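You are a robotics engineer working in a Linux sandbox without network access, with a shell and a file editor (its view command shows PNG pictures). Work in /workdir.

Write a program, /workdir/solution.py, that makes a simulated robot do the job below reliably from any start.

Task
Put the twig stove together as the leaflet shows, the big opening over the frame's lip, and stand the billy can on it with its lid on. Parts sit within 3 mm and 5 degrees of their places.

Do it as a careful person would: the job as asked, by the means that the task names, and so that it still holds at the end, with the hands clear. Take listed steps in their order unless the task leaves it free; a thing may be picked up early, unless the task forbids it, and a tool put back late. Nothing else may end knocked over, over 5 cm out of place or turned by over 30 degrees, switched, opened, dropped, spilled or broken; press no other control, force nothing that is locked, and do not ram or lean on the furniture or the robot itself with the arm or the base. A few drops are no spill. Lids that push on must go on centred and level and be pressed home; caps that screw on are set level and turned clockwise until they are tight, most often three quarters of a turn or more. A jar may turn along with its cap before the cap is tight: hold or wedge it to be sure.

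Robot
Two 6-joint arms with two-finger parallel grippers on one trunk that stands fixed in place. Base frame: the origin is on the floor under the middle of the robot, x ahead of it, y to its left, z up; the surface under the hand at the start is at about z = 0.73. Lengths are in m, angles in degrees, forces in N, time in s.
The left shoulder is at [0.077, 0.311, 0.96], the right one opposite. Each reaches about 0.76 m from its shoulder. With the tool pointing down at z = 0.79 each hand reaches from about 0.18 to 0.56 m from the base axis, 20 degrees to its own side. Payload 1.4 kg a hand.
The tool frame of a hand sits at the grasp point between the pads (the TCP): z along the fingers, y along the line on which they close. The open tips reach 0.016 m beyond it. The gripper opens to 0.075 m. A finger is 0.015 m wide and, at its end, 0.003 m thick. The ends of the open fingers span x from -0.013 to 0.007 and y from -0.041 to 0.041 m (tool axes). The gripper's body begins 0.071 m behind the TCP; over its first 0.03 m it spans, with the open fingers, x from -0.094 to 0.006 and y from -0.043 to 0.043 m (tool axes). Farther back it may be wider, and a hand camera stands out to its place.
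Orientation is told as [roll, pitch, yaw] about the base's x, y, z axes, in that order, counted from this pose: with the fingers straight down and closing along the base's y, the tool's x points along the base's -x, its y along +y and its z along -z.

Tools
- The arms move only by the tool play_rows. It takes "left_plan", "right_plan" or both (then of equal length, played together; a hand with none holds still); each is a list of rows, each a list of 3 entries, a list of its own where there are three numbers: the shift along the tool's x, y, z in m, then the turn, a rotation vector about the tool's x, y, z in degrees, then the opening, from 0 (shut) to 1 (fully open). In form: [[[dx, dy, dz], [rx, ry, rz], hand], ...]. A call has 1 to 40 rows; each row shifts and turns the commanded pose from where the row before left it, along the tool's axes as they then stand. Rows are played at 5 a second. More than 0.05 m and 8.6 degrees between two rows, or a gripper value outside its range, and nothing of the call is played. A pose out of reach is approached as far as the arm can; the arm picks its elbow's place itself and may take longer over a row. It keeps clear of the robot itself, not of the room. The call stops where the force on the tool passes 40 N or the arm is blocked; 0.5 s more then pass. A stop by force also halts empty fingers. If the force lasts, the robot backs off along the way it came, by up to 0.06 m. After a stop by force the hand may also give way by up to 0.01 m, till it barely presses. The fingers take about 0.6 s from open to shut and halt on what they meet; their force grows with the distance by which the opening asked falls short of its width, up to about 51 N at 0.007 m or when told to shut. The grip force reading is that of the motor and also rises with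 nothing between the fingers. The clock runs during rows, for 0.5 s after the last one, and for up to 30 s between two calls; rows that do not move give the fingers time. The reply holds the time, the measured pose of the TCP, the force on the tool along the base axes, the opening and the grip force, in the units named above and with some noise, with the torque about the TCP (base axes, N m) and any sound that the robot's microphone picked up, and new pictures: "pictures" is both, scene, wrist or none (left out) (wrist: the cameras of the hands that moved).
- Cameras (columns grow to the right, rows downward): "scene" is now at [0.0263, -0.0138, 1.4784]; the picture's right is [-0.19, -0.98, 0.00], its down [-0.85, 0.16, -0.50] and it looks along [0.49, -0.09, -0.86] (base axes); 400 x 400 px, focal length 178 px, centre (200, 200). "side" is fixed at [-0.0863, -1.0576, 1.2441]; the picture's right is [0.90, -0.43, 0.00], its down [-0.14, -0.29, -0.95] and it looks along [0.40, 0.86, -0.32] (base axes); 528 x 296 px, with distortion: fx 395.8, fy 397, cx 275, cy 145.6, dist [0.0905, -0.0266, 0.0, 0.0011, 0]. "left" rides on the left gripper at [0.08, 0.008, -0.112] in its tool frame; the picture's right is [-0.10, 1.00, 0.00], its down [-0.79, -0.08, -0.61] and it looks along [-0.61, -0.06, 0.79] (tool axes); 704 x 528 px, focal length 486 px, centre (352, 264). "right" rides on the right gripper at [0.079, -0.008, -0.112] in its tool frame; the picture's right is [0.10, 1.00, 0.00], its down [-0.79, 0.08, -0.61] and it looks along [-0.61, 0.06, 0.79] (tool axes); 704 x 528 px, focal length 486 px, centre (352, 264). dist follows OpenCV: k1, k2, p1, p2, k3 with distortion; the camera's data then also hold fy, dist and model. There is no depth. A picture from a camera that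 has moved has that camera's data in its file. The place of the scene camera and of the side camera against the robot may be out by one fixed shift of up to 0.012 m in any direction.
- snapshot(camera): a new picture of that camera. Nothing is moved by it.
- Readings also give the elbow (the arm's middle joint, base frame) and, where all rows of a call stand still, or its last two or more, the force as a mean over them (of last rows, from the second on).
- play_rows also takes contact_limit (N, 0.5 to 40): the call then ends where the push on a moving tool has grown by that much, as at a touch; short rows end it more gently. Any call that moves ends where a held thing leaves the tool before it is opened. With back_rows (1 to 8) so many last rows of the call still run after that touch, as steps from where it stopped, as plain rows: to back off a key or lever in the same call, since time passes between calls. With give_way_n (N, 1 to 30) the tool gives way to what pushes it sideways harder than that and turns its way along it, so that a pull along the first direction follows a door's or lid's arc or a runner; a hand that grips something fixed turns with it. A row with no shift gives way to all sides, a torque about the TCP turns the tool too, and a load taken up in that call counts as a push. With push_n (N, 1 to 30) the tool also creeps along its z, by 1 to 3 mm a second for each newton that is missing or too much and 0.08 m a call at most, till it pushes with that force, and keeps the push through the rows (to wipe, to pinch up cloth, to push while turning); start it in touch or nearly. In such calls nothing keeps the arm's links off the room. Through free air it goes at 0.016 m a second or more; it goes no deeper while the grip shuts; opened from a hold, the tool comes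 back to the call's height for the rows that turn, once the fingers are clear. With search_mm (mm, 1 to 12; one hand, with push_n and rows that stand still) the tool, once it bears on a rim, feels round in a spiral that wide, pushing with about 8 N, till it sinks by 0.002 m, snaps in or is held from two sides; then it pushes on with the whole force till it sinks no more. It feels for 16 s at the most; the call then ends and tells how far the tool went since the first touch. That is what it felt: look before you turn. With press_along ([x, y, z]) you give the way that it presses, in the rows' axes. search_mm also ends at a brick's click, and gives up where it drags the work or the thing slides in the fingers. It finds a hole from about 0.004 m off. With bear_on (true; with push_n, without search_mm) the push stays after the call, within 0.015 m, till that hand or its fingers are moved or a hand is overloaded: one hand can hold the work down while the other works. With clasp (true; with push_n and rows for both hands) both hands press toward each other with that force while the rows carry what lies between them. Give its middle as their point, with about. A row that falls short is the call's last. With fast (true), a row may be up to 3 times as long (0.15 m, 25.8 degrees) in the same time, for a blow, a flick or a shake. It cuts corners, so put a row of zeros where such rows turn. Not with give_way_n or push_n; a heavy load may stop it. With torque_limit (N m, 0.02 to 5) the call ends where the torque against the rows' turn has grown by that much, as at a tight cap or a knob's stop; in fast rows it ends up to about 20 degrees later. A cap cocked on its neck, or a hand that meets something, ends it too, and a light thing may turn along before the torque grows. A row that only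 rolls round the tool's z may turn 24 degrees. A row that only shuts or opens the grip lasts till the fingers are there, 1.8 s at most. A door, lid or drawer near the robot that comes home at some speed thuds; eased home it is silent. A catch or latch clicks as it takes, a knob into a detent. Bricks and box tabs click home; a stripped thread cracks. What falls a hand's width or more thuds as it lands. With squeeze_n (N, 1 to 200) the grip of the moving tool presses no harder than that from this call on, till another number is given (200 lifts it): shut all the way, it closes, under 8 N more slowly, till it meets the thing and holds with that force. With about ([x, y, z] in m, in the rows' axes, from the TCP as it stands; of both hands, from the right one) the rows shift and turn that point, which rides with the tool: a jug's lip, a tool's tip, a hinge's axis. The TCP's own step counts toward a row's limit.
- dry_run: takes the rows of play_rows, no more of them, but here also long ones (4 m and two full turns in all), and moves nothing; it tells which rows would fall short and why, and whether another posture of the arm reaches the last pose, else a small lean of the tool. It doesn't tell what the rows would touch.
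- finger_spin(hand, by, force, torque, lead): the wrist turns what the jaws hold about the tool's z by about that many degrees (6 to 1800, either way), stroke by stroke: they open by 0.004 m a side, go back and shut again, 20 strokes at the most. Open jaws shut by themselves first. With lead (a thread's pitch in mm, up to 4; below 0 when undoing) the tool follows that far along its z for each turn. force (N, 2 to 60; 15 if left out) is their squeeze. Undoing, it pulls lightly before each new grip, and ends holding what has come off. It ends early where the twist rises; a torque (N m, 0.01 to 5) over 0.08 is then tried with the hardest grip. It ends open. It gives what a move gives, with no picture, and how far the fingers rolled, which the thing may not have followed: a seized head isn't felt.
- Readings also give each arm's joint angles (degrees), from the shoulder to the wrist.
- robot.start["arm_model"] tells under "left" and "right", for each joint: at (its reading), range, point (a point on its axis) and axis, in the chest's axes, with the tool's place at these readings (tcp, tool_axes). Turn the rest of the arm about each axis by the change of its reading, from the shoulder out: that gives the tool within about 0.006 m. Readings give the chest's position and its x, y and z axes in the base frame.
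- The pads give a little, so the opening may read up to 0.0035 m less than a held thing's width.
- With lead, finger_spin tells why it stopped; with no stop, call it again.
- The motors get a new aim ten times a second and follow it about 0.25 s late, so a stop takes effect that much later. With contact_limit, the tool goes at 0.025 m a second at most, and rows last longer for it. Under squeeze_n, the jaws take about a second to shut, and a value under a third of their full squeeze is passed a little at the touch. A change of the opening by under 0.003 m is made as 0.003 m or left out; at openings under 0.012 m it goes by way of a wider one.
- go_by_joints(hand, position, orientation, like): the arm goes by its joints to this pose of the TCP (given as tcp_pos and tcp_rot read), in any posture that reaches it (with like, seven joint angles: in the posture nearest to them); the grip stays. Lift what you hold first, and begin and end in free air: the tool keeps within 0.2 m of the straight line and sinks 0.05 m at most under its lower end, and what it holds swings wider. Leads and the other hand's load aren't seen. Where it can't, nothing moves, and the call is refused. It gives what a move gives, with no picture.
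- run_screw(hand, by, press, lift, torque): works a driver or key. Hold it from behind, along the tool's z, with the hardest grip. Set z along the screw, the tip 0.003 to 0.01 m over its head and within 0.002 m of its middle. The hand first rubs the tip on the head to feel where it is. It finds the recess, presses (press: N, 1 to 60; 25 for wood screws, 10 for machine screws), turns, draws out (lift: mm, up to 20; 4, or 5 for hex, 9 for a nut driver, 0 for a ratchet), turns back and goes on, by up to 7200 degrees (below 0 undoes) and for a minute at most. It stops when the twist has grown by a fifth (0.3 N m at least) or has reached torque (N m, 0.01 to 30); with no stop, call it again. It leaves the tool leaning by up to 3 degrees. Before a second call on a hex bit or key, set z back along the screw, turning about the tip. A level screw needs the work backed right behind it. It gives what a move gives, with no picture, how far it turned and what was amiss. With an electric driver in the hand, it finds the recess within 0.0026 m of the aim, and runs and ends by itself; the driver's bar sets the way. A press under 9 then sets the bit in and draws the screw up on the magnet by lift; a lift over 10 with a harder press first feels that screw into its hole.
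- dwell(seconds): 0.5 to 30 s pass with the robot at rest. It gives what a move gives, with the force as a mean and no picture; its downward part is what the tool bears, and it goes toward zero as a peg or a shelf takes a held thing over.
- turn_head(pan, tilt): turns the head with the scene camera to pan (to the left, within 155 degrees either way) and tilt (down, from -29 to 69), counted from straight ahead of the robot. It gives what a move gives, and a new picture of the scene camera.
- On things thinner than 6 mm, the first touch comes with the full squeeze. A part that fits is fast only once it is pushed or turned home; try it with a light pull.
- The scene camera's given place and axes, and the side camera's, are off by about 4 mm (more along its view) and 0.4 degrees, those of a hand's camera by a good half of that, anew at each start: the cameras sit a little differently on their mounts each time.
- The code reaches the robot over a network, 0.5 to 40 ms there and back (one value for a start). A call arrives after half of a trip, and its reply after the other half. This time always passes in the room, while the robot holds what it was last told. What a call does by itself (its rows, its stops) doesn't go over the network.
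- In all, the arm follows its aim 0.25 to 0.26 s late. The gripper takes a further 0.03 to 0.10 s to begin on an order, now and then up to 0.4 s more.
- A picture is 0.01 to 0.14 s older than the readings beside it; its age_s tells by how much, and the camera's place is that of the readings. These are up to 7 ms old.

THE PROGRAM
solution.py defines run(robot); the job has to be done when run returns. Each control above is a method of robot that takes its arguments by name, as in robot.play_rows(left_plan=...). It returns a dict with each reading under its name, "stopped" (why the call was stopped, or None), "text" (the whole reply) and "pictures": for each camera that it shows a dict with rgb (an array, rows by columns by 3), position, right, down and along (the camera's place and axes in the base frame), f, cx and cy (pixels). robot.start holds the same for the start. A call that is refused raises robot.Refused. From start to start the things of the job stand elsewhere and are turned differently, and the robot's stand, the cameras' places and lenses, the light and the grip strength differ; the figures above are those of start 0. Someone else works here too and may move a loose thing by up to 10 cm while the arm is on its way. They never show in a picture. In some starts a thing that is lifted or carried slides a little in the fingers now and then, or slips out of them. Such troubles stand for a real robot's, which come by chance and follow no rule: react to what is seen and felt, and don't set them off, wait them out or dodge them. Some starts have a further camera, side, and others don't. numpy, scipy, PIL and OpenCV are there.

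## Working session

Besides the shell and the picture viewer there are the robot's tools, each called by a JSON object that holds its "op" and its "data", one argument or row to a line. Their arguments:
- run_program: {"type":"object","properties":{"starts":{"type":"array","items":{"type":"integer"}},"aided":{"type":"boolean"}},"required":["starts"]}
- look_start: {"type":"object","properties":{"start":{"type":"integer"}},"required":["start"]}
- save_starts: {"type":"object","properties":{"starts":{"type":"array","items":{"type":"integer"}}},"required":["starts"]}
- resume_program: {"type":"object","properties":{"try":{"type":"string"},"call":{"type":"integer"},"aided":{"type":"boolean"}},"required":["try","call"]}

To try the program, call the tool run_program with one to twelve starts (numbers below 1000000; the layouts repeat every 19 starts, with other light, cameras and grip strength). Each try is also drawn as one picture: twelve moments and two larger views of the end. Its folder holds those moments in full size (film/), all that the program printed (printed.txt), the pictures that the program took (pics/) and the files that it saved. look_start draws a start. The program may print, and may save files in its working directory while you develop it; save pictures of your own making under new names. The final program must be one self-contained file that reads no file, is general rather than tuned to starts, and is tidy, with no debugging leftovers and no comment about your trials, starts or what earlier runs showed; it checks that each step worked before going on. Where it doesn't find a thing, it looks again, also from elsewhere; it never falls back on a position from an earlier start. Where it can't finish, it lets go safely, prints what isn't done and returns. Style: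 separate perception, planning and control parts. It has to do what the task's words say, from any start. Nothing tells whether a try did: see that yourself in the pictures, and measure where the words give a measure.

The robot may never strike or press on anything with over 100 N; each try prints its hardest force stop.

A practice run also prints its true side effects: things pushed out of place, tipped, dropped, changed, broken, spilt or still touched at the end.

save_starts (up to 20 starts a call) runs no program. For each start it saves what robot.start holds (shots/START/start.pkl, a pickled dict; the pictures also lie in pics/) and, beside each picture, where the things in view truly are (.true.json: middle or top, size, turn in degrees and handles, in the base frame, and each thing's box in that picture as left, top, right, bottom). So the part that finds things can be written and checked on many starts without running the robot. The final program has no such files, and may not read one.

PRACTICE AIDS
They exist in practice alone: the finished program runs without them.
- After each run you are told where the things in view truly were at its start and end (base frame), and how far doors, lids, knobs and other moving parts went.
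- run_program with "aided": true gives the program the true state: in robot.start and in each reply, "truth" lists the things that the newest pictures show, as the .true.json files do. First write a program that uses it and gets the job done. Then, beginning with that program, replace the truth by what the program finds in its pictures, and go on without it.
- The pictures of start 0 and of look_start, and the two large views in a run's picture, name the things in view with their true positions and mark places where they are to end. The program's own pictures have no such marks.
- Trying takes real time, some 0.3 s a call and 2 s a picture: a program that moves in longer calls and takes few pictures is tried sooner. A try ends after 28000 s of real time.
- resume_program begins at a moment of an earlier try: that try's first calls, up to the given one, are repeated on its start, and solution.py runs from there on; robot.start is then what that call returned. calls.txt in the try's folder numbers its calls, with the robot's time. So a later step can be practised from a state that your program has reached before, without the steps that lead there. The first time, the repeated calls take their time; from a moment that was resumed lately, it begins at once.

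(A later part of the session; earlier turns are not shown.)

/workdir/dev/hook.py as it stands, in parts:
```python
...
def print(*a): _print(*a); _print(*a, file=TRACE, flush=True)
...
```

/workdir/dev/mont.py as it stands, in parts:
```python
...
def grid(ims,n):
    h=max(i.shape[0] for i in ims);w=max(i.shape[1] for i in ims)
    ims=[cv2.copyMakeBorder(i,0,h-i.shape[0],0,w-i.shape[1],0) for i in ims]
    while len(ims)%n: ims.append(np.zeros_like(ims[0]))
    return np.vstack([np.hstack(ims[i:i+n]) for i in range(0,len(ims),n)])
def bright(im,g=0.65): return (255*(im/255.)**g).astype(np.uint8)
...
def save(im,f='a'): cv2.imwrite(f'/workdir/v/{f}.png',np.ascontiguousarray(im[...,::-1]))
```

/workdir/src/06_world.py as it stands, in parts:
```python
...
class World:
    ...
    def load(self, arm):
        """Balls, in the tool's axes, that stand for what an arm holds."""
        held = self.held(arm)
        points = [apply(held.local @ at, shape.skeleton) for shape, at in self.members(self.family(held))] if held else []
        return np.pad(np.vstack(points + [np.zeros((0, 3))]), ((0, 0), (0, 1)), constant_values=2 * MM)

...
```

{"op": "run_program", "data": {
  "starts": [8,10,11,12,13,14,17,18,6,43],
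  "aided": true
}}

```text
start 8: the program ran to its end; ended at 744 s after 413 calls; force stops 0; side effects: none; picture: runs/021_start8/film.png
truly, at the start (base frame, m): stove frame middle [0.493, 0.111, 0.78], turned -88.0 degrees; fire grate middle [0.361, -0.056, 0.749], turned -21.0 degrees; feed plate middle [0.371, 0.32, 0.786], turned -101.0 degrees; vent plate middle [0.421, 0.311, 0.786], turned -101.0 degrees; vent plate middle [0.47, 0.302, 0.786], turned -101.0 degrees; vent plate middle [0.519, 0.292, 0.786], turned -101.0 degrees; pot bar middle [0.323, 0.147, 0.747], turned -107.0 degrees; pot bar middle [0.363, 0.134, 0.747], turned -107.0 degrees; billy can middle [0.496, -0.14, 0.764], turned 80.0 degrees; billy lid middle [0.359, -0.212, 0.745], turned 77.0 degrees; plate holder middle [0.447, 0.306, 0.741], turned -101.0 degrees; bar rest middle [0.343, 0.14, 0.738], turned -107.0 degrees; drier end middle [0.542, 0.492, 0.828], turned -90.0 degrees; flower head middle [0.307, 0.51, 0.738], turned -95.0 degrees; flower head middle [0.37, 0.51, 0.738], turned -86.0 degrees; flower head middle [0.433, 0.51, 0.738], turned 93.0 degrees
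truly, at the end (base frame, m): stove frame middle [0.479, 0.098, 0.78], turned -74.0 degrees; fire grate middle [0.497, 0.104, 0.761], turned 106.0 degrees; feed plate middle [0.447, 0.089, 0.792], turned -74.0 degrees; vent plate middle [0.511, 0.052, 0.792], turned -164.0 degrees; vent plate middle [0.547, 0.116, 0.792], turned 106.0 degrees; vent plate middle [0.483, 0.152, 0.792], turned -164.0 degrees; pot bar middle [0.521, 0.109, 0.843], turned -74.0 degrees; pot bar middle [0.474, 0.096, 0.843], turned 106.0 degrees; billy can middle [0.501, 0.082, 0.892], turned -73.0 degrees; billy lid middle [0.359, -0.212, 0.745], turned 77.0 degrees; bar rest middle [0.34, 0.142, 0.738], turned -107.0 degrees; flower head middle [0.307, 0.51, 0.738], turned -95.0 degrees; flower head middle [0.37, 0.51, 0.738], turned -86.0 degrees; stove leaflet middle [0.758, 0.046, 0.863], turned -87.0 degrees; flower head middle [0.307, 0.575, 0.738], turned -86.0 degrees; plate holder middle [0.447, 0.306, 0.741], turned -101.0 degrees
Setback: the billy can is not seated.
Setback: the right hand cannot get clear.
Setback: the right hand cannot get clear.
Setback: the right hand cannot get clear.
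Setback: the right hand cannot get clear.
Setback: the right hand cannot get clear.
Setback: the right hand cannot get clear.
Setback: the right hand cannot get clear.
Setback: the right hand cannot get clear.
Setback: the right hand cannot get clear.
Setback: the right hand cannot get clear.
Setback: the right hand cannot get clear.
Setback: the right hand cannot get clear.
Setback: the right hand cannot get clear.
Setback: the right hand cannot get clear.
Not done; not in place: billy can, lid.

start 10: the program ran to its end; ended at 435 s after 206 calls; force stops 0; side effects: none; picture: runs/021_start10/film.png
truly, at the start (base frame, m): stove frame middle [0.582, -0.027, 0.78], turned 27.0 degrees; fire grate middle [0.369, -0.161, 0.749], turned -81.0 degrees; feed plate middle [0.379, 0.176, 0.786], turned -82.0 degrees; vent plate middle [0.429, 0.183, 0.786], turned -82.0 degrees; vent plate middle [0.478, 0.19, 0.786], turned -82.0 degrees; vent plate middle [0.528, 0.196, 0.786], turned -82.0 degrees; pot bar middle [0.386, -0.017, 0.747], turned -91.0 degrees; pot bar middle [0.428, -0.018, 0.747], turned -91.0 degrees; billy can middle [0.505, -0.258, 0.764], turned -92.0 degrees; billy lid middle [0.375, -0.319, 0.745], turned 33.0 degrees; flower head middle [0.357, 0.475, 0.738], turned -86.0 degrees; flower head middle [0.357, 0.41, 0.738], turned -95.0 degrees; bar rest middle [0.407, -0.017, 0.738], turned -91.0 degrees; flower head middle [0.42, 0.475, 0.738], turned 93.0 degrees; flower head middle [0.42, 0.41, 0.738], turned -86.0 degrees; cell tray middle [0.405, 0.615, 0.739], turned -92.0 degrees
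truly, at the end (base frame, m): stove frame middle [0.551, 0.018, 0.78], turned 98.0 degrees; fire grate middle [0.533, 0.015, 0.761], turned -82.0 degrees; feed plate middle [0.379, 0.176, 0.786], turned -82.0 degrees; vent plate middle [0.541, -0.036, 0.792], turned 8.0 degrees; vent plate middle [0.525, 0.067, 0.792], turned 8.0 degrees; vent plate middle [0.473, 0.158, 0.753], turned -81.0 degrees; pot bar middle [0.386, -0.017, 0.747], turned -91.0 degrees; pot bar middle [0.428, -0.018, 0.747], turned -91.0 degrees; billy can middle [0.505, -0.258, 0.764], turned -92.0 degrees; billy lid middle [0.375, -0.319, 0.745], turned 33.0 degrees; flower head middle [0.357, 0.41, 0.738], turned -95.0 degrees; flower head middle [0.357, 0.475, 0.738], turned -86.0 degrees; flower head middle [0.42, 0.41, 0.738], turned -86.0 degrees; flower head middle [0.42, 0.475, 0.738], turned 93.0 degrees; flower head middle [0.483, 0.41, 0.738], turned 93.0 degrees; flower head middle [0.483, 0.475, 0.738], turned -95.0 degrees
Setback: the right arm was stopped (stopped in row 6 (right hand): the held thing left the tool; the commanded pose is now the measured one).
Setback: the left arm was stopped (stopped in row 5 (left hand): the held thing left the tool; the commanded pose is now the measured one).
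Setback: no arm can take the vent plate to its place.
Setback: no arm can take the vent plate to its place.
Setback: no arm can take the vent plate to its place.
Setback: no arm can take the vent plate to its place.
Setback: no arm can take the vent plate to its place.
Setback: no arm can take the vent plate to its place.
Setback: no arm can take the vent plate to its place.
Setback: no arm can take the vent plate to its place.
Setback: no arm can take the vent plate to its place.
Setback: no arm can take the vent plate to its place.
Setback: no arm can take the vent plate to its place.
Setback: no arm can take the vent plate to its place.
Setback: no arm can take the vent plate to its place.
Setback: no arm can take the vent plate to its place.
Not done; not in place: vent plate, feed plate, pot bar, pot bar, billy can, lid.

start 11: the program ran to its end; ended at 735 s after 402 calls; force stops 0; side effects: none; picture: runs/021_start11/film.png
truly, at the start (base frame, m): stove frame middle [0.496, -0.041, 0.78], turned -81.0 degrees; fire grate middle [0.408, -0.24, 0.749], turned 116.0 degrees; feed plate middle [0.4, 0.176, 0.786], turned -105.0 degrees; vent plate middle [0.449, 0.164, 0.786], turned -105.0 degrees; vent plate middle [0.497, 0.151, 0.786], turned -105.0 degrees; vent plate middle [0.545, 0.138, 0.786], turned -105.0 degrees; pot bar middle [0.289, -0.013, 0.747], turned -78.0 degrees; pot bar middle [0.33, -0.004, 0.747], turned -78.0 degrees; billy can middle [0.545, -0.239, 0.764], turned -84.0 degrees; billy lid middle [0.377, -0.385, 0.745], turned 169.0 degrees; flower head middle [0.307, 0.425, 0.738], turned -86.0 degrees; flower head middle [0.37, 0.425, 0.738], turned 93.0 degrees; flower head middle [0.307, 0.36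, 0.738], turned -95.0 degrees; bar rest middle [0.309, -0.009, 0.738], turned -78.0 degrees; cell tray middle [0.355, 0.565, 0.739], turned -92.0 degrees; flower head middle [0.37, 0.36, 0.738], turned -86.0 degrees
truly, at the end (base frame, m): stove frame middle [0.488, -0.042, 0.78], turned -93.0 degrees; fire grate middle [0.506, -0.043, 0.761], turned 87.0 degrees; feed plate middle [0.453, -0.04, 0.792], turned -93.0 degrees; vent plate middle [0.503, -0.094, 0.792], turned 177.0 degrees; vent plate middle [0.508, 0.01, 0.792], turned -3.0 degrees; vent plate middle [0.558, -0.045, 0.792], turned -93.0 degrees; pot bar middle [0.53, -0.044, 0.843], turned -93.0 degrees; pot bar middle [0.482, -0.041, 0.843], turned -93.0 degrees; billy can middle [0.505, -0.063, 0.892], turned -94.0 degrees; billy lid middle [0.505, -0.043, 0.934], turned -166.0 degrees; flower head middle [0.307, 0.425, 0.738], turned -86.0 degrees; flower head middle [0.307, 0.36, 0.738], turned -95.0 degrees; flower head middle [0.37, 0.425, 0.738], turned 93.0 degrees; flower head middle [0.37, 0.36, 0.738], turned -86.0 degrees; flower head middle [0.433, 0.425, 0.738], turned -95.0 degrees; cell tray middle [0.355, 0.565, 0.739], turned -92.0 degrees
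The stove is built.

start 12: the program ran to its end; ended at 686 s after 405 calls; force stops 0; side effects: none; picture: runs/021_start12/film.png
truly, at the start (base frame, m): stove frame middle [0.544, -0.051, 0.78], turned -72.0 degrees; fire grate middle [0.354, -0.134, 0.749], turned 152.0 degrees; feed plate middle [0.44, 0.14, 0.786], turned -64.0 degrees; vent plate middle [0.485, 0.162, 0.786], turned -64.0 degrees; vent plate middle [0.531, 0.184, 0.786], turned -64.0 degrees; vent plate middle [0.576, 0.205, 0.786], turned -64.0 degrees; pot bar middle [0.298, 0.09, 0.747], turned -103.0 degrees; pot bar middle [0.338, 0.081, 0.747], turned -103.0 degrees; billy can middle [0.523, -0.274, 0.764], turned -79.0 degrees; billy lid middle [0.37, -0.295, 0.745], turned 128.0 degrees; flower head middle [0.307, 0.475, 0.738], turned -86.0 degrees; flower head middle [0.307, 0.41, 0.738], turned -95.0 degrees; flower head middle [0.37, 0.475, 0.738], turned 93.0 degrees; flower head middle [0.37, 0.41, 0.738], turned -86.0 degrees; flower head middle [0.433, 0.475, 0.738], turned -95.0 degrees; cell tray middle [0.355, 0.615, 0.739], turned -92.0 degrees
truly, at the end (base frame, m): stove frame middle [0.441, -0.006, 0.78], turned -85.0 degrees; fire grate middle [0.459, -0.004, 0.761], turned 96.0 degrees; feed plate middle [0.407, -0.009, 0.792], turned -85.0 degrees; vent plate middle [0.511, 0.0, 0.792], turned -85.0 degrees; vent plate middle [0.465, -0.056, 0.792], turned 5.0 degrees; vent plate middle [0.454, 0.047, 0.792], turned 5.0 degrees; pot bar middle [0.484, -0.003, 0.843], turned -84.0 degrees; pot bar middle [0.436, -0.008, 0.843], turned -84.0 degrees; billy can middle [0.46, -0.025, 0.892], turned -85.0 degrees; billy lid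 middle [0.459, -0.005, 0.934], turned -177.0 degrees; flower head middle [0.307, 0.41, 0.738], turned -95.0 degrees; flower head middle [0.307, 0.475, 0.738], turned -86.0 degrees; flower head middle [0.37, 0.41, 0.738], turned -86.0 degrees; flower head middle [0.37, 0.475, 0.738], turned 93.0 degrees; flower head middle [0.433, 0.41, 0.738], turned 93.0 degrees; flower head middle [0.433, 0.475, 0.738], turned -95.0 degrees
The stove is built.

start 13: the program ran to its end; ended at 796 s after 383 calls; force stops 0; side effects: none; picture: runs/021_start13/film.png
truly, at the start (base frame, m): stove frame middle [0.519, -0.082, 0.78], turned -97.0 degrees; fire grate middle [0.395, -0.232, 0.749], turned 79.0 degrees; feed plate middle [0.399, 0.199, 0.786], turned -125.0 degrees; vent plate middle [0.44, 0.171, 0.786], turned -125.0 degrees; vent plate middle [0.481, 0.142, 0.786], turned -125.0 degrees; vent plate middle [0.522, 0.114, 0.786], turned -125.0 degrees; pot bar middle [0.353, -0.058, 0.747], turned -84.0 degrees; pot bar middle [0.395, -0.053, 0.747], turned -84.0 degrees; billy can middle [0.571, -0.268, 0.764], turned -1.0 degrees; billy lid middle [0.408, -0.371, 0.745], turned -146.0 degrees; flower head middle [0.357, 0.425, 0.738], turned -86.0 degrees; flower head middle [0.357, 0.36, 0.738], turned -95.0 degrees; bar rest middle [0.374, -0.056, 0.738], turned -84.0 degrees; flower head middle [0.42, 0.425, 0.738], turned 93.0 degrees; flower head middle [0.42, 0.36, 0.738], turned -86.0 degrees; cell tray middle [0.405, 0.565, 0.739], turned -92.0 degrees
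truly, at the end (base frame, m): stove frame middle [0.516, -0.058, 0.78], turned -132.0 degrees; fire grate middle [0.529, -0.069, 0.761], turned 48.0 degrees; feed plate middle [0.49, -0.036, 0.792], turned -132.0 degrees; vent plate middle [0.494, -0.109, 0.792], turned 138.0 degrees; vent plate middle [0.568, -0.105, 0.792], turned -132.0 degrees; vent plate middle [0.564, -0.031, 0.792], turned 138.0 degrees; pot bar middle [0.366, -0.061, 0.747], turned -93.0 degrees; pot bar middle [0.512, -0.054, 0.843], turned -132.0 degrees; billy can middle [0.571, -0.268, 0.764], turned -1.0 degrees; billy lid middle [0.408, -0.371, 0.745], turned -146.0 degrees; flower head middle [0.357, 0.425, 0.738], turned -86.0 degrees; flower head middle [0.357, 0.36, 0.738], turned -95.0 degrees; flower head middle [0.42, 0.425, 0.738], turned 93.0 degrees; flower head middle [0.42, 0.36, 0.738], turned -86.0 degrees; flower head middle [0.483, 0.425, 0.738], turned -95.0 degrees; cell tray middle [0.405, 0.565, 0.739], turned -92.0 degrees
Setback: the right arm was stopped (stopped in row 5 (right hand): the held thing left the tool; the commanded pose is now the measured one).
Setback: the pot bar is not where it was.
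Setback: the pot bar is not where it was.
Setback: the pot bar is not where it was.
Setback: the pot bar is not where it was.
Setback: the pot bar is not where it was.
Setback: the pot bar is not where it was.
Setback: the pot bar is not where it was.
Setback: the pot bar is not where it was.
Setback: the pot bar is not where it was.
Setback: the pot bar is not where it was.
Setback: the pot bar is not where it was.
Setback: the pot bar is not where it was.
Setback: the pot bar is not where it was.
Setback: the pot bar is not where it was.
Setback: the pot bar is not where it was.
Not done; not in place: pot bar, billy can, lid.

start 14: the program ran to its end; ended at 994 s after 577 calls; force stops 1, the hardest at 40 N; side effects: none; picture: runs/021_start14/film.png
truly, at the start (base frame, m): stove frame middle [0.499, -0.038, 0.78], turned -87.0 degrees; fire grate middle [0.325, -0.148, 0.749], turned 137.0 degrees; feed plate middle [0.465, 0.185, 0.786], turned -67.0 degrees; vent plate middle [0.512, 0.204, 0.786], turned -67.0 degrees; vent plate middle [0.558, 0.223, 0.786], turned -67.0 degrees; vent plate middle [0.604, 0.243, 0.786], turned -67.0 degrees; pot bar middle [0.315, 0.027, 0.747], turned -86.0 degrees; pot bar middle [0.357, 0.03, 0.747], turned -86.0 degrees; billy can middle [0.519, -0.188, 0.764], turned -154.0 degrees; billy lid middle [0.343, -0.303, 0.745], turned -123.0 degrees; bar rest middle [0.336, 0.029, 0.738], turned -86.0 degrees; flower head middle [0.307, 0.475, 0.738], turned -86.0 degrees; flower head middle [0.307, 0.41, 0.738], turned -95.0 degrees; flower head middle [0.37, 0.475, 0.738], turned 93.0 degrees; flower head middle [0.37, 0.41, 0.738], turned -86.0 degrees; flower head middle [0.433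, 0.475, 0.738], turned -95.0 degrees
truly, at the end (base frame, m): stove frame middle [0.472, 0.029, 0.78], turned -76.0 degrees; fire grate middle [0.49, 0.035, 0.761], turned -76.0 degrees; feed plate middle [0.439, 0.021, 0.792], turned -76.0 degrees; vent plate middle [0.503, -0.017, 0.792], turned 14.0 degrees; vent plate middle [0.54, 0.047, 0.792], turned -76.0 degrees; vent plate middle [0.476, 0.084, 0.792], turned 14.0 degrees; pot bar middle [0.513, 0.039, 0.843], turned -76.0 degrees; pot bar middle [0.466, 0.029, 0.843], turned -75.0 degrees; billy can middle [0.494, 0.013, 0.892], turned -76.0 degrees; billy lid middle [0.489, 0.033, 0.934], turned -19.0 degrees; flower head middle [0.307, 0.41, 0.738], turned -95.0 degrees; flower head middle [0.307, 0.475, 0.738], turned -86.0 degrees; flower head middle [0.37, 0.41, 0.738], turned -86.0 degrees; flower head middle [0.37, 0.475, 0.738], turned 93.0 degrees; flower head middle [0.433, 0.41, 0.738], turned 93.0 degrees; flower head middle [0.433, 0.475, 0.738], turned -95.0 degrees
Setback: the left arm was stopped (stopped in row 1 (left hand): the arm was blocked (hand on something outside); the commanded pose is now the measured one).
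Setback: the left arm was stopped (stopped in row 3 (left hand): the arm was blocked (hand on something outside); the commanded pose is now the measured one).
Setback: the fingers did not get round the vent plate.
Setback: the fingers did not get round the vent plate.
Setback: the fingers did not get round the vent plate.
Setback: the fingers did not get round the vent plate.
Setback: the left arm was stopped (stopped in row 13 (left hand): the arm was blocked (hand on something outside); the commanded pose is now the measured one).
Setback: the left arm was stopped (stopped in row 3 (left hand): the force on the tool passed its limit at 40 N (the readings are from after the stop); the commanded pose is now the measured one).
Setback: the vent plate is not where it was.
Setback: the billy can is not seated.
The stove is built.

start 17: the program ran to its end; ended at 798 s after 431 calls; force stops 0; side effects: none; picture: runs/021_start17/film.png
truly, at the start (base frame, m): stove frame middle [0.514, -0.027, 0.78], turned 178.0 degrees; fire grate middle [0.347, -0.188, 0.749], turned 27.0 degrees; feed plate middle [0.374, 0.141, 0.786], turned -79.0 degrees; vent plate middle [0.423, 0.151, 0.786], turned -79.0 degrees; vent plate middle [0.472, 0.161, 0.786], turned -79.0 degrees; vent plate middle [0.521, 0.171, 0.786], turned -79.0 degrees; pot bar middle [0.309, -0.035, 0.747], turned -61.0 degrees; pot bar middle [0.346, -0.015, 0.747], turned -61.0 degrees; billy can middle [0.511, -0.207, 0.764], turned 79.0 degrees; billy lid middle [0.327, -0.355, 0.745], turned -79.0 degrees; bar rest middle [0.327, -0.025, 0.738], turned -61.0 degrees; flower head middle [0.307, 0.425, 0.738], turned -86.0 degrees; flower head middle [0.37, 0.425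, 0.738], turned 93.0 degrees; flower head middle [0.307, 0.36, 0.738], turned -95.0 degrees; cell tray middle [0.355, 0.565, 0.739], turned -92.0 degrees; flower head middle [0.37, 0.36, 0.738], turned -86.0 degrees
truly, at the end (base frame, m): stove frame middle [0.485, 0.005, 0.78], turned 117.0 degrees; fire grate middle [0.469, -0.003, 0.761], turned 117.0 degrees; feed plate middle [0.515, 0.02, 0.792], turned -63.0 degrees; vent plate middle [0.493, -0.049, 0.792], turned -153.0 degrees; vent plate middle [0.423, -0.026, 0.792], turned -63.0 degrees; vent plate middle [0.445, 0.044, 0.792], turned 27.0 degrees; pot bar middle [0.448, -0.014, 0.843], turned -63.0 degrees; pot bar middle [0.49, 0.008, 0.843], turned -63.0 degrees; billy can middle [0.459, 0.016, 0.892], turned 117.0 degrees; billy lid middle [0.469, -0.002, 0.934], turned 38.0 degrees; flower head middle [0.307, 0.425, 0.738], turned -86.0 degrees; flower head middle [0.307, 0.36, 0.738], turned -95.0 degrees; flower head middle [0.37, 0.425, 0.738], turned 93.0 degrees; flower head middle [0.37, 0.36, 0.738], turned -86.0 degrees; flower head middle [0.433, 0.36, 0.738], turned 93.0 degrees; cell tray middle [0.355, 0.565, 0.739], turned -92.0 degrees
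Setback: the right arm was stopped (stopped in row 5 (right hand): the held thing left the tool; the commanded pose is now the measured one).
Setback: the right arm was stopped (stopped in row 6 (right hand): the held thing left the tool; the commanded pose is now the measured one).
The stove is built.

start 18: the program ran to its end; ended at 734 s after 403 calls; force stops 0; side effects: none; picture: runs/021_start18/film.png
truly, at the start (base frame, m): stove frame middle [0.579, 0.037, 0.78], turned 63.0 degrees; fire grate middle [0.393, -0.081, 0.749], turned -100.0 degrees; feed plate middle [0.455, 0.227, 0.786], turned -67.0 degrees; vent plate middle [0.501, 0.247, 0.786], turned -67.0 degrees; vent plate middle [0.547, 0.267, 0.786], turned -67.0 degrees; vent plate middle [0.593, 0.287, 0.786], turned -67.0 degrees; pot bar middle [0.359, 0.076, 0.747], turned -86.0 degrees; pot bar middle [0.401, 0.078, 0.747], turned -86.0 degrees; billy can middle [0.538, -0.236, 0.764], turned 87.0 degrees; billy lid middle [0.395, -0.232, 0.745], turned -56.0 degrees; flower head middle [0.357, 0.46, 0.738], turned -95.0 degrees; flower head middle [0.357, 0.525, 0.738], turned -86.0 degrees; flower head middle [0.42, 0.46, 0.738], turned -86.0 degrees; flower head middle [0.42, 0.525, 0.738], turned 93.0 degrees; bar rest middle [0.38, 0.077, 0.738], turned -86.0 degrees; flower head middle [0.483, 0.46, 0.738], turned 93.0 degrees
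truly, at the end (base frame, m): stove frame middle [0.535, 0.102, 0.78], turned 109.0 degrees; fire grate middle [0.519, 0.098, 0.761], turned -71.0 degrees; feed plate middle [0.567, 0.114, 0.792], turned -71.0 degrees; vent plate middle [0.536, 0.048, 0.792], turned 19.0 degrees; vent plate middle [0.501, 0.146, 0.792], turned 19.0 degrees; vent plate middle [0.469, 0.08, 0.792], turned -71.0 degrees; pot bar middle [0.541, 0.105, 0.843], turned -71.0 degrees; pot bar middle [0.496, 0.089, 0.843], turned -70.0 degrees; billy can middle [0.512, 0.117, 0.892], turned 109.0 degrees; billy lid middle [0.519, 0.098, 0.934], turned 54.0 degrees; flower head middle [0.357, 0.46, 0.738], turned -95.0 degrees; flower head middle [0.357, 0.525, 0.738], turned -86.0 degrees; flower head middle [0.42, 0.46, 0.738], turned -86.0 degrees; flower head middle [0.42, 0.525, 0.738], turned 93.0 degrees; flower head middle [0.483, 0.46, 0.738], turned 93.0 degrees; flower head middle [0.483, 0.525, 0.738], turned -95.0 degrees
The stove is built.

start 6: the program ran to its end; ended at 1056 s after 580 calls; force stops 0; side effects: none; picture: runs/021_start6/film.png
truly, at the start (base frame, m): stove frame middle [0.532, -0.053, 0.78], turned -80.0 degrees; fire grate middle [0.375, -0.254, 0.749], turned 66.0 degrees; feed plate middle [0.474, 0.194, 0.786], turned -128.0 degrees; vent plate middle [0.513, 0.163, 0.786], turned -128.0 degrees; vent plate middle [0.552, 0.132, 0.786], turned -128.0 degrees; vent plate middle [0.592, 0.102, 0.786], turned -128.0 degrees; pot bar middle [0.354, -0.079, 0.747], turned -79.0 degrees; pot bar middle [0.395, -0.071, 0.747], turned -79.0 degrees; billy can middle [0.511, -0.249, 0.764], turned -91.0 degrees; billy lid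 middle [0.479, -0.394, 0.745], turned 77.0 degrees; flower head middle [0.307, 0.425, 0.738], turned -86.0 degrees; flower head middle [0.307, 0.36, 0.738], turned -95.0 degrees; flower head middle [0.37, 0.425, 0.738], turned 93.0 degrees; flower head middle [0.37, 0.36, 0.738], turned -86.0 degrees; bar rest middle [0.374, -0.075, 0.738], turned -79.0 degrees; cell tray middle [0.355, 0.565, 0.739], turned -92.0 degrees
truly, at the end (base frame, m): stove frame middle [0.534, -0.054, 0.78], turned -81.0 degrees; fire grate middle [0.552, -0.051, 0.761], turned 99.0 degrees; feed plate middle [0.5, -0.06, 0.792], turned 99.0 degrees; vent plate middle [0.603, -0.043, 0.792], turned 99.0 degrees; vent plate middle [0.543, 0.0, 0.792], turned -171.0 degrees; vent plate middle [0.561, -0.102, 0.792], turned -170.0 degrees; pot bar middle [0.576, -0.049, 0.843], turned -80.0 degrees; pot bar middle [0.529, -0.055, 0.843], turned -81.0 degrees; billy can middle [0.557, -0.072, 0.892], turned -78.0 degrees; billy lid middle [0.552, -0.051, 0.934], turned 141.0 degrees; flower head middle [0.307, 0.425, 0.738], turned -86.0 degrees; flower head middle [0.307, 0.36, 0.738], turned -95.0 degrees; flower head middle [0.37, 0.425, 0.738], turned 93.0 degrees; flower head middle [0.37, 0.36, 0.738], turned -86.0 degrees; flower head middle [0.433, 0.425, 0.738], turned -95.0 degrees; flower head middle [0.433, 0.36, 0.738], turned 93.0 degrees
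Setback: the feed plate is not where it was.
Setback: the pot bar is not where it was.
The stove is built.

start 43: the program ran to its end; ended at 830 s after 458 calls; force stops 0; side effects: none; picture: runs/021_start43/film.png
truly, at the start (base frame, m): stove frame middle [0.578, -0.038, 0.78], turned 129.0 degrees; fire grate middle [0.401, -0.109, 0.749], turned -88.0 degrees; feed plate middle [0.481, 0.231, 0.786], turned -80.0 degrees; vent plate middle [0.53, 0.24, 0.786], turned -80.0 degrees; vent plate middle [0.579, 0.249, 0.786], turned -80.0 degrees; vent plate middle [0.629, 0.258, 0.786], turned -80.0 degrees; pot bar middle [0.349, 0.046, 0.747], turned -96.0 degrees; pot bar middle [0.391, 0.042, 0.747], turned -96.0 degrees; billy can middle [0.554, -0.241, 0.764], turned -106.0 degrees; billy lid middle [0.406, -0.257, 0.745], turned 93.0 degrees; flower head middle [0.357, 0.46, 0.738], turned -95.0 degrees; flower head middle [0.357, 0.525, 0.738], turned -86.0 degrees; flower head middle [0.42, 0.46, 0.738], turned -86.0 degrees; flower head middle [0.42, 0.525, 0.738], turned 93.0 degrees; flower head middle [0.483, 0.46, 0.738], turned 93.0 degrees; flower head middle [0.483, 0.525, 0.738], turned -95.0 degrees
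truly, at the end (base frame, m): stove frame middle [0.512, 0.038, 0.78], turned 104.0 degrees; fire grate middle [0.494, 0.033, 0.761], turned -76.0 degrees; feed plate middle [0.545, 0.046, 0.792], turned -76.0 degrees; vent plate middle [0.481, 0.084, 0.792], turned 14.0 degrees; vent plate middle [0.444, 0.02, 0.792], turned -76.0 degrees; vent plate middle [0.507, -0.017, 0.792], turned 14.0 degrees; pot bar middle [0.518, 0.039, 0.843], turned -76.0 degrees; pot bar middle [0.47, 0.027, 0.843], turned -76.0 degrees; billy can middle [0.487, 0.051, 0.892], turned 100.0 degrees; billy lid middle [0.406, -0.257, 0.745], turned 93.0 degrees; flower head middle [0.42, 0.46, 0.738], turned -86.0 degrees; flower head middle [0.483, 0.46, 0.738], turned 93.0 degrees; flower head middle [0.483, 0.525, 0.738], turned -95.0 degrees; drier end middle [0.592, 0.442, 0.828], turned -90.0 degrees; drier end middle [0.592, 0.498, 0.828], turned 90.0 degrees; cell tray middle [0.405, 0.665, 0.739], turned -92.0 degrees
Setback: the fingers did not get round the vent plate.
Setback: there is no room to put the billy can down.
Setback: there is no room to put the billy can down.
Setback: there is no room to put the billy can down.
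Setback: there is no room to put the billy can down.
Setback: there is no room to put the billy can down.
Setback: there is no room to put the billy can down.
Setback: there is no room to put the billy can down.
Setback: there is no room to put the billy can down.
Setback: there is no room to put the billy can down.
Setback: there is no room to put the billy can down.
Setback: there is no room to put the billy can down.
Setback: there is no room to put the billy can down.
Setback: there is no room to put the billy can down.
Setback: there is no room to put the billy can down.
Setback: there is no room to put the billy can down.
Setback: there is no room to put the billy can down.
Not done; not in place: pot bar, billy can, lid.
```

```bash
cd /workdir; for r in 021_start10 021_start13 021_start17; do echo "== $r"; grep -B6 -A9 "TEXT" runs/$r/trace.txt | cut -c1-200 | grep -vE "Setback|!!" | head -60; done
```

```text
== 021_start10
 214   grasp right grate tilt36
 214    hover right tilt36 30.0 373.3
 224    #13 r grate:0.80n552 d2.2,0.2 | frame:0.82n559 d1.3,0.3 | can:0.72n239 d2.2,1.2 | holder*:0.82n33 d0.0,0.0 | rest*:0.69n253 d0.3,0.0
 226    settle 2 moves -> 0.6
 228    #14 r grate:0.81n730 d1.0,0.2 | frame:0.84n482 d0.6,0.1 | can:0.72n204 d0.7,0.7 | rest*:0.71n248 d0.2,0.1
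 231    width 6.6
 234   TEXT t: 126.5 / left_tcp_pos: [0.2813, 0.4239, 1.0045] / left_tcp_rot: [1.7, -3.3, 1.2] / left_contact_force: [-0.1, -1.3, 0.5] / left_moment: [0.02, 0.01, 0.01] / left_grip_width: 0.0749 / lef
 237  relocate grate 
 237   find grate
 250    #15 l search grate:0.88n898 d10.7,99.4
 250    #15 l grate:0.88n898 d10.7,99.4 | grate:0.89n897 d0.6,0.1 | lid:0.76n104 d0.3,0.1 | can:0.68n117 d3.5,1.0 | rest*:0.92n107 d1.4,0.1
 251  pick right grate tilt36
 251   grasp right grate tilt36
 251    hover right tilt36 30.0 373.3
--
 617    #54 l holder*:0.77n201 d0.3,0.0 | plate:0.77n128 d0.0,0.0 | frame*:0.75n485 d0.5,0.1 | lid:0.75n52 d0.5,0.0 | can:0.86n38 d0.8,0.1 | rest*:0.92n386 d0.0,0.0
 621    settle 3 moves -> 1.3
 624    width 2.3
 632   #55 l plate:0.79n112 d0.0,0.0 | frame*:0.76n430 d1.3,0.2 | lid:0.71n166 d0.6,0.0 | holder*:0.98n82 d0.4,0.1 | rest*:0.92n392 d0.1,0.0
 632  place left vent plate  at[ 0. 52. 12.]
 632   hover left tilt28 100.0 0.0
 641    TEXT t: 368.2 / left_tcp_pos: [0.5158, 0.1432, 0.9147] / left_tcp_rot: [2.6, -25.8, -79.9] / left_contact_force: [-0.3, 0.2, -1.3] / left_moment: [-0.04, -0.02, -0.01] / left_grip_width: 0.0 /
 645  relocate vent plate 
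 645   find vent plate
 658    #56 r search plate:0.67n313 d12.1,52.5
 662    #57 r search plate:0.61n318 d8.2,159.9
 666    #58 r search plate:0.57n331 d7.6,30.8
 666    #58 r plate:0.57n331 d7.6,30.8 | plate:0.73n306 d0.0,0.0 | holder*:0.74n93 d1.4,0.4
== 021_start13
 704    #65 r rest*:0.92n276 d0.4,0.0 | bar:0.68n96 d0.0,0.0 | frame*:0.79n85 d0.5,0.1 | holder:0.93n127 d0.4,0.0
 705    settle 1 moves -> 0.6
 707    width 1.6
 712   #66 r bar:0.98n54 d0.0,0.0 | frame*:0.78n82 d1.3,0.1 | holder:0.87n172 d0.5,0.1 | rest*:0.69n180 d1.0,0.1
 713  place right pot bar  at[  0.  24. 104.]
 713   hover right tilt28 26.0 0.0
 716    TEXT t: 428.6 / left_tcp_pos: [0.4595, 0.0524, 0.8588] / left_tcp_rot: [-76.0, 15.4, -7.9] / left_contact_force: [-0.5, 0.6, -0.3] / left_moment: [-0.01, 0.0, 0.0] / left_grip_width: 0.0747 / 
 719  relocate pot bar 
 719   find pot bar
 736    #67 l search bar:0.66n152 d32.5,91.4
 739    #68 l search bar:0.46n124 (0.0)
 744    #69 l search bar:0.59n136 d7.1,0.1
 746    #69 l bar:0.59n136 d7.1,0.1 | bar:0.60/0.60n136 d0.7,0.1 | frame*:0.89n1176 d6.4,0.7 | rest*:0.71n189 d1.7,0.1
 763  pick right pot bar tilt28
== 021_start17
1015    settle 1 moves -> 0.3
1017    #94 r can:0.77n270 d0.3,0.1
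1020    width 4.5
1025   #95 r can:0.73n235 d7.4,7.5
1025  place right billy can  at[  0.   0. 128.]
1025   hover right tilt20 12.0 0.0
1034    TEXT t: 580.5 / left_tcp_pos: [0.2675, 0.413, 1.0047] / left_tcp_rot: [-2.4, -0.3, 1.9] / left_contact_force: [1.1, 0.3, -0.2] / left_moment: [0.0, -0.04, 0.02] / left_grip_width: 0.0216 / lef
1037  relocate billy can 
1037   find billy can
1050    #96 r search can:0.86n299 d17.5,105.9
1052    #96 r mark_turn can:0.85n46 (-0.0)
1059    #97 r mark_turn can:0.71n31 (-0.7)
1059  pick right billy can tilt20
1059   grasp right billy can tilt20
--
1067    settle 1 moves -> 0.9
1069    #99 r can:0.82n268 d0.8,0.2
1072    width 4.2
1076   #100 r can:0.76n239 d5.8,5.9
1076  place right billy can  at[  0.   0. 128.]
1076   hover right tilt20 12.0 0.0
1079    TEXT t: 615.8 / left_tcp_pos: [0.2678, 0.4127, 1.0046] / left_tcp_rot: [-2.4, -0.3, 1.8] / left_contact_force: [-0.4, -0.2, 0.3] / left_moment: [0.01, 0.02, 0.0] / left_grip_width: 0.0216 / le
1082  relocate billy can 
1082   find billy can
1092    #101 r search can:0.79n338 d21.5,116.8
1093    #101 r mark_turn can:0.79n33 (-0.0)
1100    #102 r mark_turn can:0.73n53 (-0.1)
1100  pick right billy can tilt20
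1100   grasp right billy can tilt20
```

View /workdir/runs/021_start10/film.png

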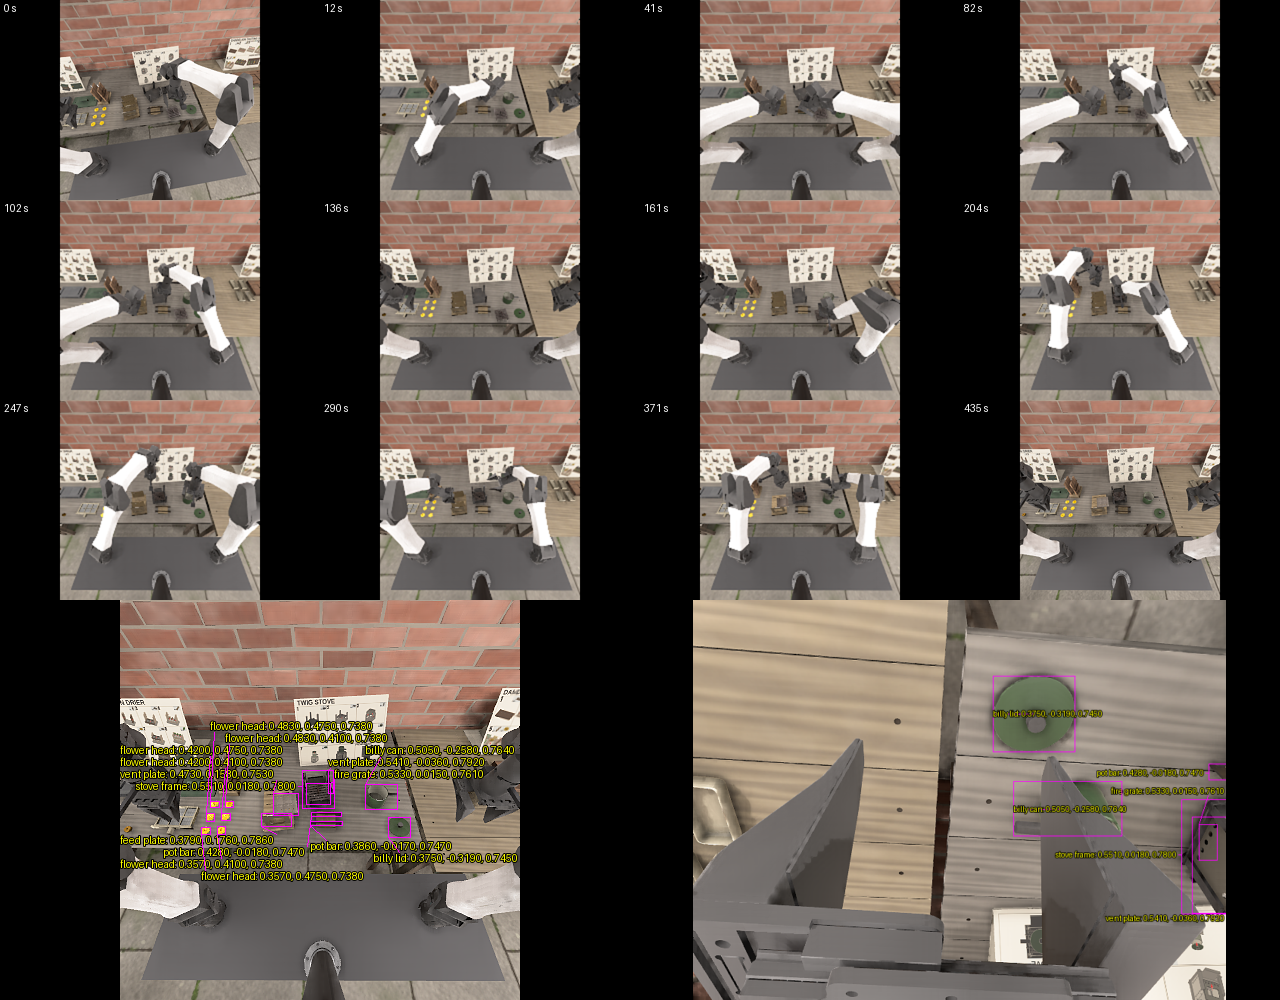

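```bash
cd /workdir/dev; export OMP_NUM_THREADS=1; cat > pv.py <<'E'
"""pv.py RUN:n,n ... raw pictures"""
from rb import *
ims=[]
for a in sys.argv[1:]:
    run,ns=a.split(':');L,M=mont.load(run);R={r['n']:r for r in L if 'n' in r}
    for n in ns.split(','):
        r=R[int(n)];ims.append(mont.bright(cv2.imdecode(r['pic']['rgb'],1)))
        print(n,[(t['name'],t['centre'],t['yaw'],t.get('tilt')) for t in r['truth'] or [] if ('plate' in t['name'] or 'bar' in t['name']) and t.get('tilt',0)>4])
mont.save(mont.grid(ims,2))
E
python3 pv.py 021_start10:56,58 021_start13:67,69; grep TEXT ../runs/021_start13/trace.txt ../runs/021_start10/trace.txt | cut -c1-100; grep -n "left the tool" -B2 ../runs/021_start13/calls.txt | cut -c1-300 | head
```

```text
56 [('vent plate', [0.473, 0.158, 0.753], -81.0, 90)]
58 [('vent plate', [0.473, 0.158, 0.753], -81.0, 90)]
67 [('pot bar', [0.375, -0.061, 0.747], -83.0, 90), ('pot bar', [0.394, -0.054, 0.747], -84.0, 8)]
69 [('pot bar', [0.375, -0.061, 0.747], -83.0, 90), ('pot bar', [0.394, -0.054, 0.747], -84.0, 8)]
../runs/021_start13/trace.txt: 716    TEXT t: 428.6 / left_tcp_pos: [0.4595, 0.0524, 0.8588] / left_
../runs/021_start10/trace.txt: 234   TEXT t: 126.5 / left_tcp_pos: [0.2813, 0.4239, 1.0045] / left_t
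../runs/021_start10/trace.txt: 641    TEXT t: 368.2 / left_tcp_pos: [0.5158, 0.1432, 0.9147] / left_
```

View /workdir/v/a.png

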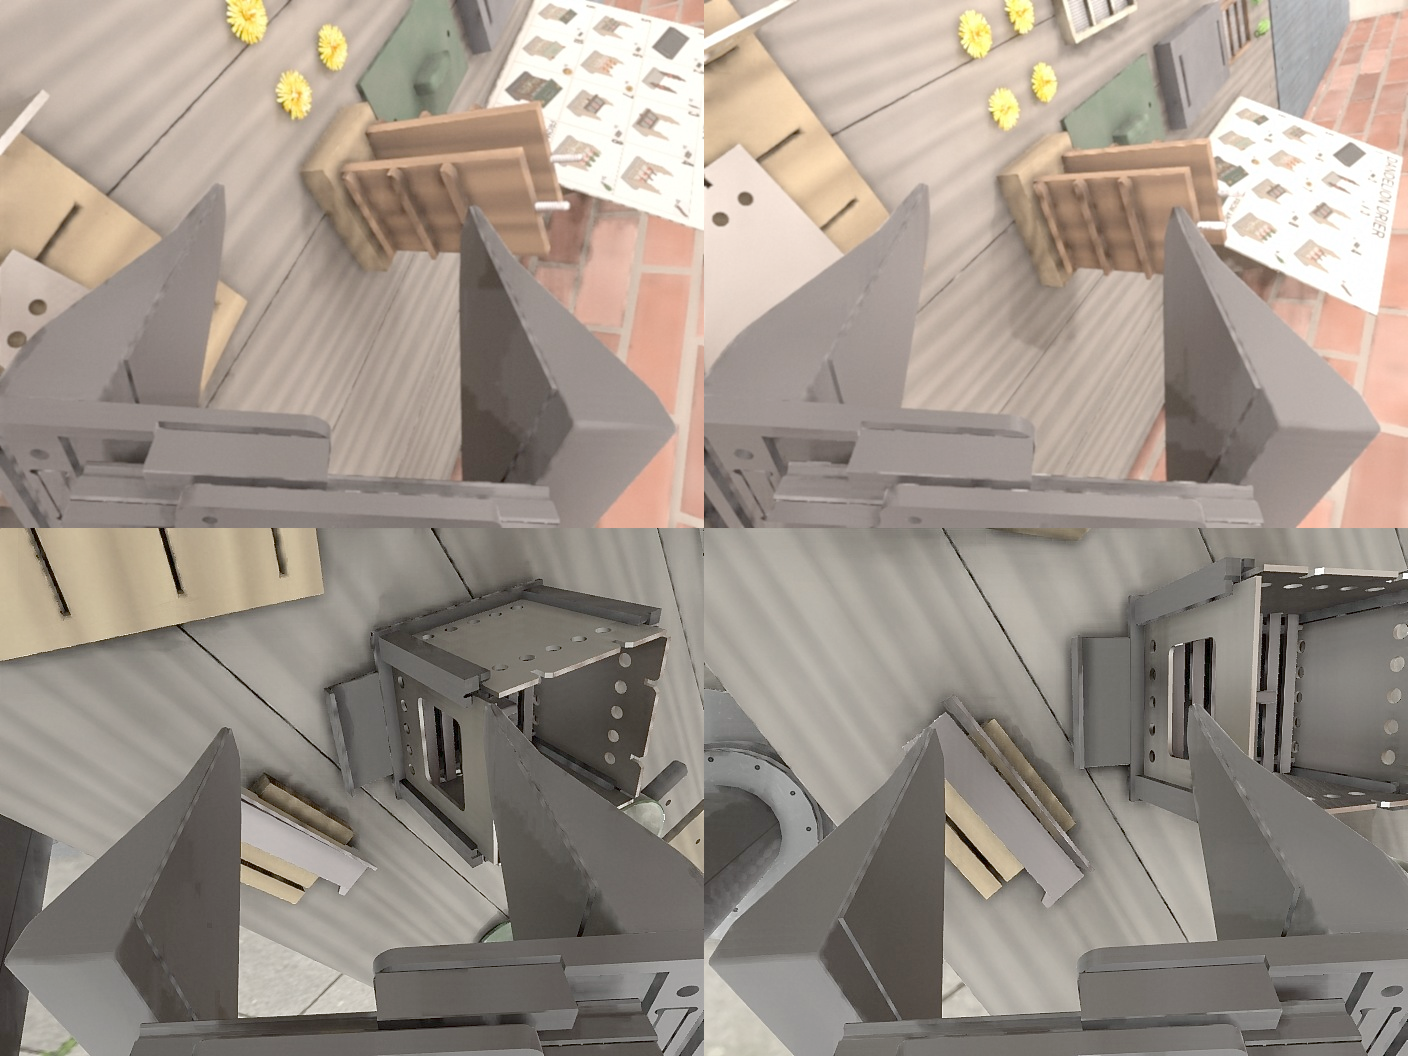

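```bash
cd /workdir; grep -B22 -A6 -m1 "cannot get clear" runs/021_start8/trace.txt | cut -c1-200; echo =====; grep -B32 -A3 -m1 "no room" runs/021_start43/trace.txt | cut -c1-200
```

```text
1286    #116 l frame*:0.83n1352 d0.0,0.0 | frame:0.92n407 d0.2,0.0 | can:0.89n234 d2.8,0.2 | holder:0.76n67 d0.1,0.0 | rest:0.98n92 d0.0,0.0
1290    #117 r frame*:0.68n41 d0.2,0.0 | can:0.86n187 d0.3,0.3 | holder:0.89n38 d0.1,0.0
1290    = err [3.6 0.5 1.2] [ 0.3  0.4 -0. ] TRUE [3.4 0.1 0. ] yaw 0 tilt 1 [13, 0]
1290    sink from [3.6 0.5 1.2] to 3:
1303    settle 6 moves -> 1.0
1308    #118 l frame*:0.80n1334 d0.0,0.0 | frame:0.90n409 d0.1,0.0 | can:0.88n239 d1.9,0.3 | holder:0.79n66 d0.1,0.0 | rest:0.98n95 d0.1,0.0
1312    #119 r frame*:0.76n29 d0.0,0.0 | can:0.84n188 d0.3,0.3 | holder:0.85n35 d2.1,0.1
1312    = err [ 0.5 -1.4  0.6] [-0.2  0.2  0.3] TRUE [-0.3 -1.9  0. ] yaw 0 tilt 0 [13, 7]
1312    sink from [ 0.5 -1.4  0.6] to 3:
1316    settle 2 moves -> 0.6
1322    #120 l frame*:0.82n1347 d0.0,0.0 | frame:0.90n409 d0.1,0.0 | can:0.90n234 d2.0,0.2 | holder:0.73n66 d0.1,0.0 | rest:0.98n94 d0.1,0.0
1326    #121 r frame*:0.71n40 d0.4,0.0 | can:0.85n186 d0.2,0.3 | holder:0.89n36 d0.6,0.0
1326    = err [1.2 0.2 0.6] [-0.1  0.1  0.2] TRUE [ 0.3 -0.   0. ] yaw 0 tilt 0 [13, 0]
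1332   !! rebase [-0.3  0.2 -4.2  5.4 -1.   0.1]
1332   bed True [1.1 0.2 0.1]
1336   #122 l frame*:0.72n1642 d0.1,0.0 | frame:0.89n409 d0.1,0.0 | can:0.87n300 d2.0,3.7 | holder:0.73n66 d0.1,0.0 | rest:0.98n94 d0.0,0.0
1342   #123 r frame*:0.58/0.57n266 d9.0,0.8 | can:0.60/0.68n244 d2.4,3.5 | holder:0.97n34 d0.0,0.0
1342   = err [ 0.8 -0.4  1.6] [-0.8 -0.2 -0.5] TRUE [ 0.7 -2.6  0. ] yaw 1 tilt 0 [11, 3]
Setback: the billy can is not seated.
1343  pick left billy can tilt20
1343   grasp left billy can tilt20
1343    hover left tilt19 34.0 373.3
Setback: the right hand cannot get clear.
1345  pick left billy can tilt20
1345   grasp left billy can tilt20
1345    hover left tilt19 34.0 373.3
Setback: the right hand cannot get clear.
1346  pick left billy can tilt20
1346   grasp left billy can tilt20
=====
1210    settle 6 moves -> 0.5
1217    #116 l frame*:0.68n1179 d0.0,0.0 | frame:0.89n309 d0.2,0.0 | can:0.83n331 d0.7,0.1 | lid:0.45/0.51n49 (-0.0) | holder:0.95n42 d0.1,0.0 | rest:0.94n72 d0.0,0.0
1222    #117 r frame*:0.77n135 d0.5,0.1 | can:0.73n195 d0.1,0.1
1222    = err [0.3 1.  0.9] [0.  0.1 0.2] TRUE [0.8 1.1 1. ] yaw 1 tilt 0 [0, 0]
1227   bed True [0.3 1.  0.2]
1232   #118 l frame*:0.73n1504 d0.1,0.0 | frame:0.85n309 d0.2,0.0 | can:0.86n346 d0.7,0.0 | lid:0.49/0.51n69 d1.1,0.1 | holder:1.00n41 d0.0,0.0 | rest:0.97n70 d0.1,0.0
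1235   #119 r frame*:0.77n299 d0.9,0.1 | can:0.86n261 d0.4,0.2
1235   = err [ 0.1  0.4 -0.2] [-0. -0.  0.] TRUE [0.8 1.1 0. ] yaw 1 tilt 0 [0, 0]
1235  inspect
1259   #120 l frame*:0.74n1507 d0.5,0.1 | frame:0.78n332 d0.5,0.1 | can:0.83n321 d1.0,0.3 | bar:0.86n56 d0.0,0.0 | bar:0.50/0.58n47 d1.6,8.3 | holder:0.92n36 d0.4,0.0 | rest:0.97n125 d0.1,0.0
1263   #121 r frame*:0.71n1335 d0.8,0.1 | frame:0.90n335 d0.6,0.1 | can:0.94n240 d2.0,0.2 | bar:0.89n112 d0.5,0.2 | bar:0.74n48 d1.7,1.8 | holder:0.81n135 d0.4,0.1
1268   #122 l frame*:0.74n1501 d0.0,0.0 | frame:0.79n335 d0.0,0.0 | can:0.82n321 d0.3,0.1 | bar:0.88n56 d0.0,0.0 | bar:0.49/0.60n49 d1.5,2.7 | holder:0.91n37 d0.1,0.0 | rest:0.99n125 d0.0,0.0
1273   #123 r frame*:0.81n1338 d0.0,0.0 | frame:0.84n343 d0.1,0.0 | can:0.93n240 d0.1,0.0 | bar:0.91n113 d0.2,0.2 | bar:0.81n48 d0.1,0.4 | holder:0.87n135 d0.1,0.0
1282   #124 l mark_turn can:0.80n57 (-0.5)
1282   = err [-0.5  0.   0.6] [-0.1 -0.1 -0. ] TRUE [-0.5  0.7  0.2] yaw 0 tilt 0 
1282   = err [-0.3 -0.2 -0. ] [-0.4  0.3  0. ] TRUE [ 1.  -0.1  0. ] yaw 0 tilt 0 
1282   = err [ 0.4 -0.2  0.3] [ 0.1 -0.1 -0. ] TRUE [-0.2 -0.2  0. ] yaw 0 tilt 0 
1282   = err [ 0.4 -0.1  0.5] [0.3 0.1 0.1] TRUE [ 1.  -0.3  0. ] yaw 0 tilt 0 
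1282   = err [-0.2 -0.1  0. ] [ 0.  -0.2  0. ] TRUE [-0.2  0.   0. ] yaw 0 tilt 0 
1282   = err [0.5 0.1 0.3] [-0.7  0.4  0. ] TRUE [0.2 0.2 0. ] yaw 1 tilt 0 
1282   = err [0.4 0.6 0.3] [-0.   0.1  0.2] TRUE [0.8 1.1 0. ] yaw 1 tilt 0 [0, 0]
1283  take_off billy can
1283   pick left billy can tilt20
1283    grasp left billy can tilt20
1283     hover left tilt20 34.0 373.3
1294     #125 l frame*:0.65n462 d1.4,0.1 | can:0.94n190 d0.8,0.2 | lid:0.77n168 d0.6,0.1
1298     settle 4 moves -> 1.3
1301     #126 l frame*:0.62/0.62n503 d0.9,0.1 | can:0.92n233 d0.4,0.1 | lid:0.68n127 d0.4,0.1
1306     settle 4 moves -> 1.3
1308     width 4.0
1314    #127 l can:0.82n241 d4.5,5.8 | frame*:0.74n221 d1.0,0.2 | lid:0.78n197 d1.0,0.1
1314  put_back left
Setback: there is no room to put the billy can down.
1314  put_back left
Setback: there is no room to put the billy can down.
1315  put_back left
```

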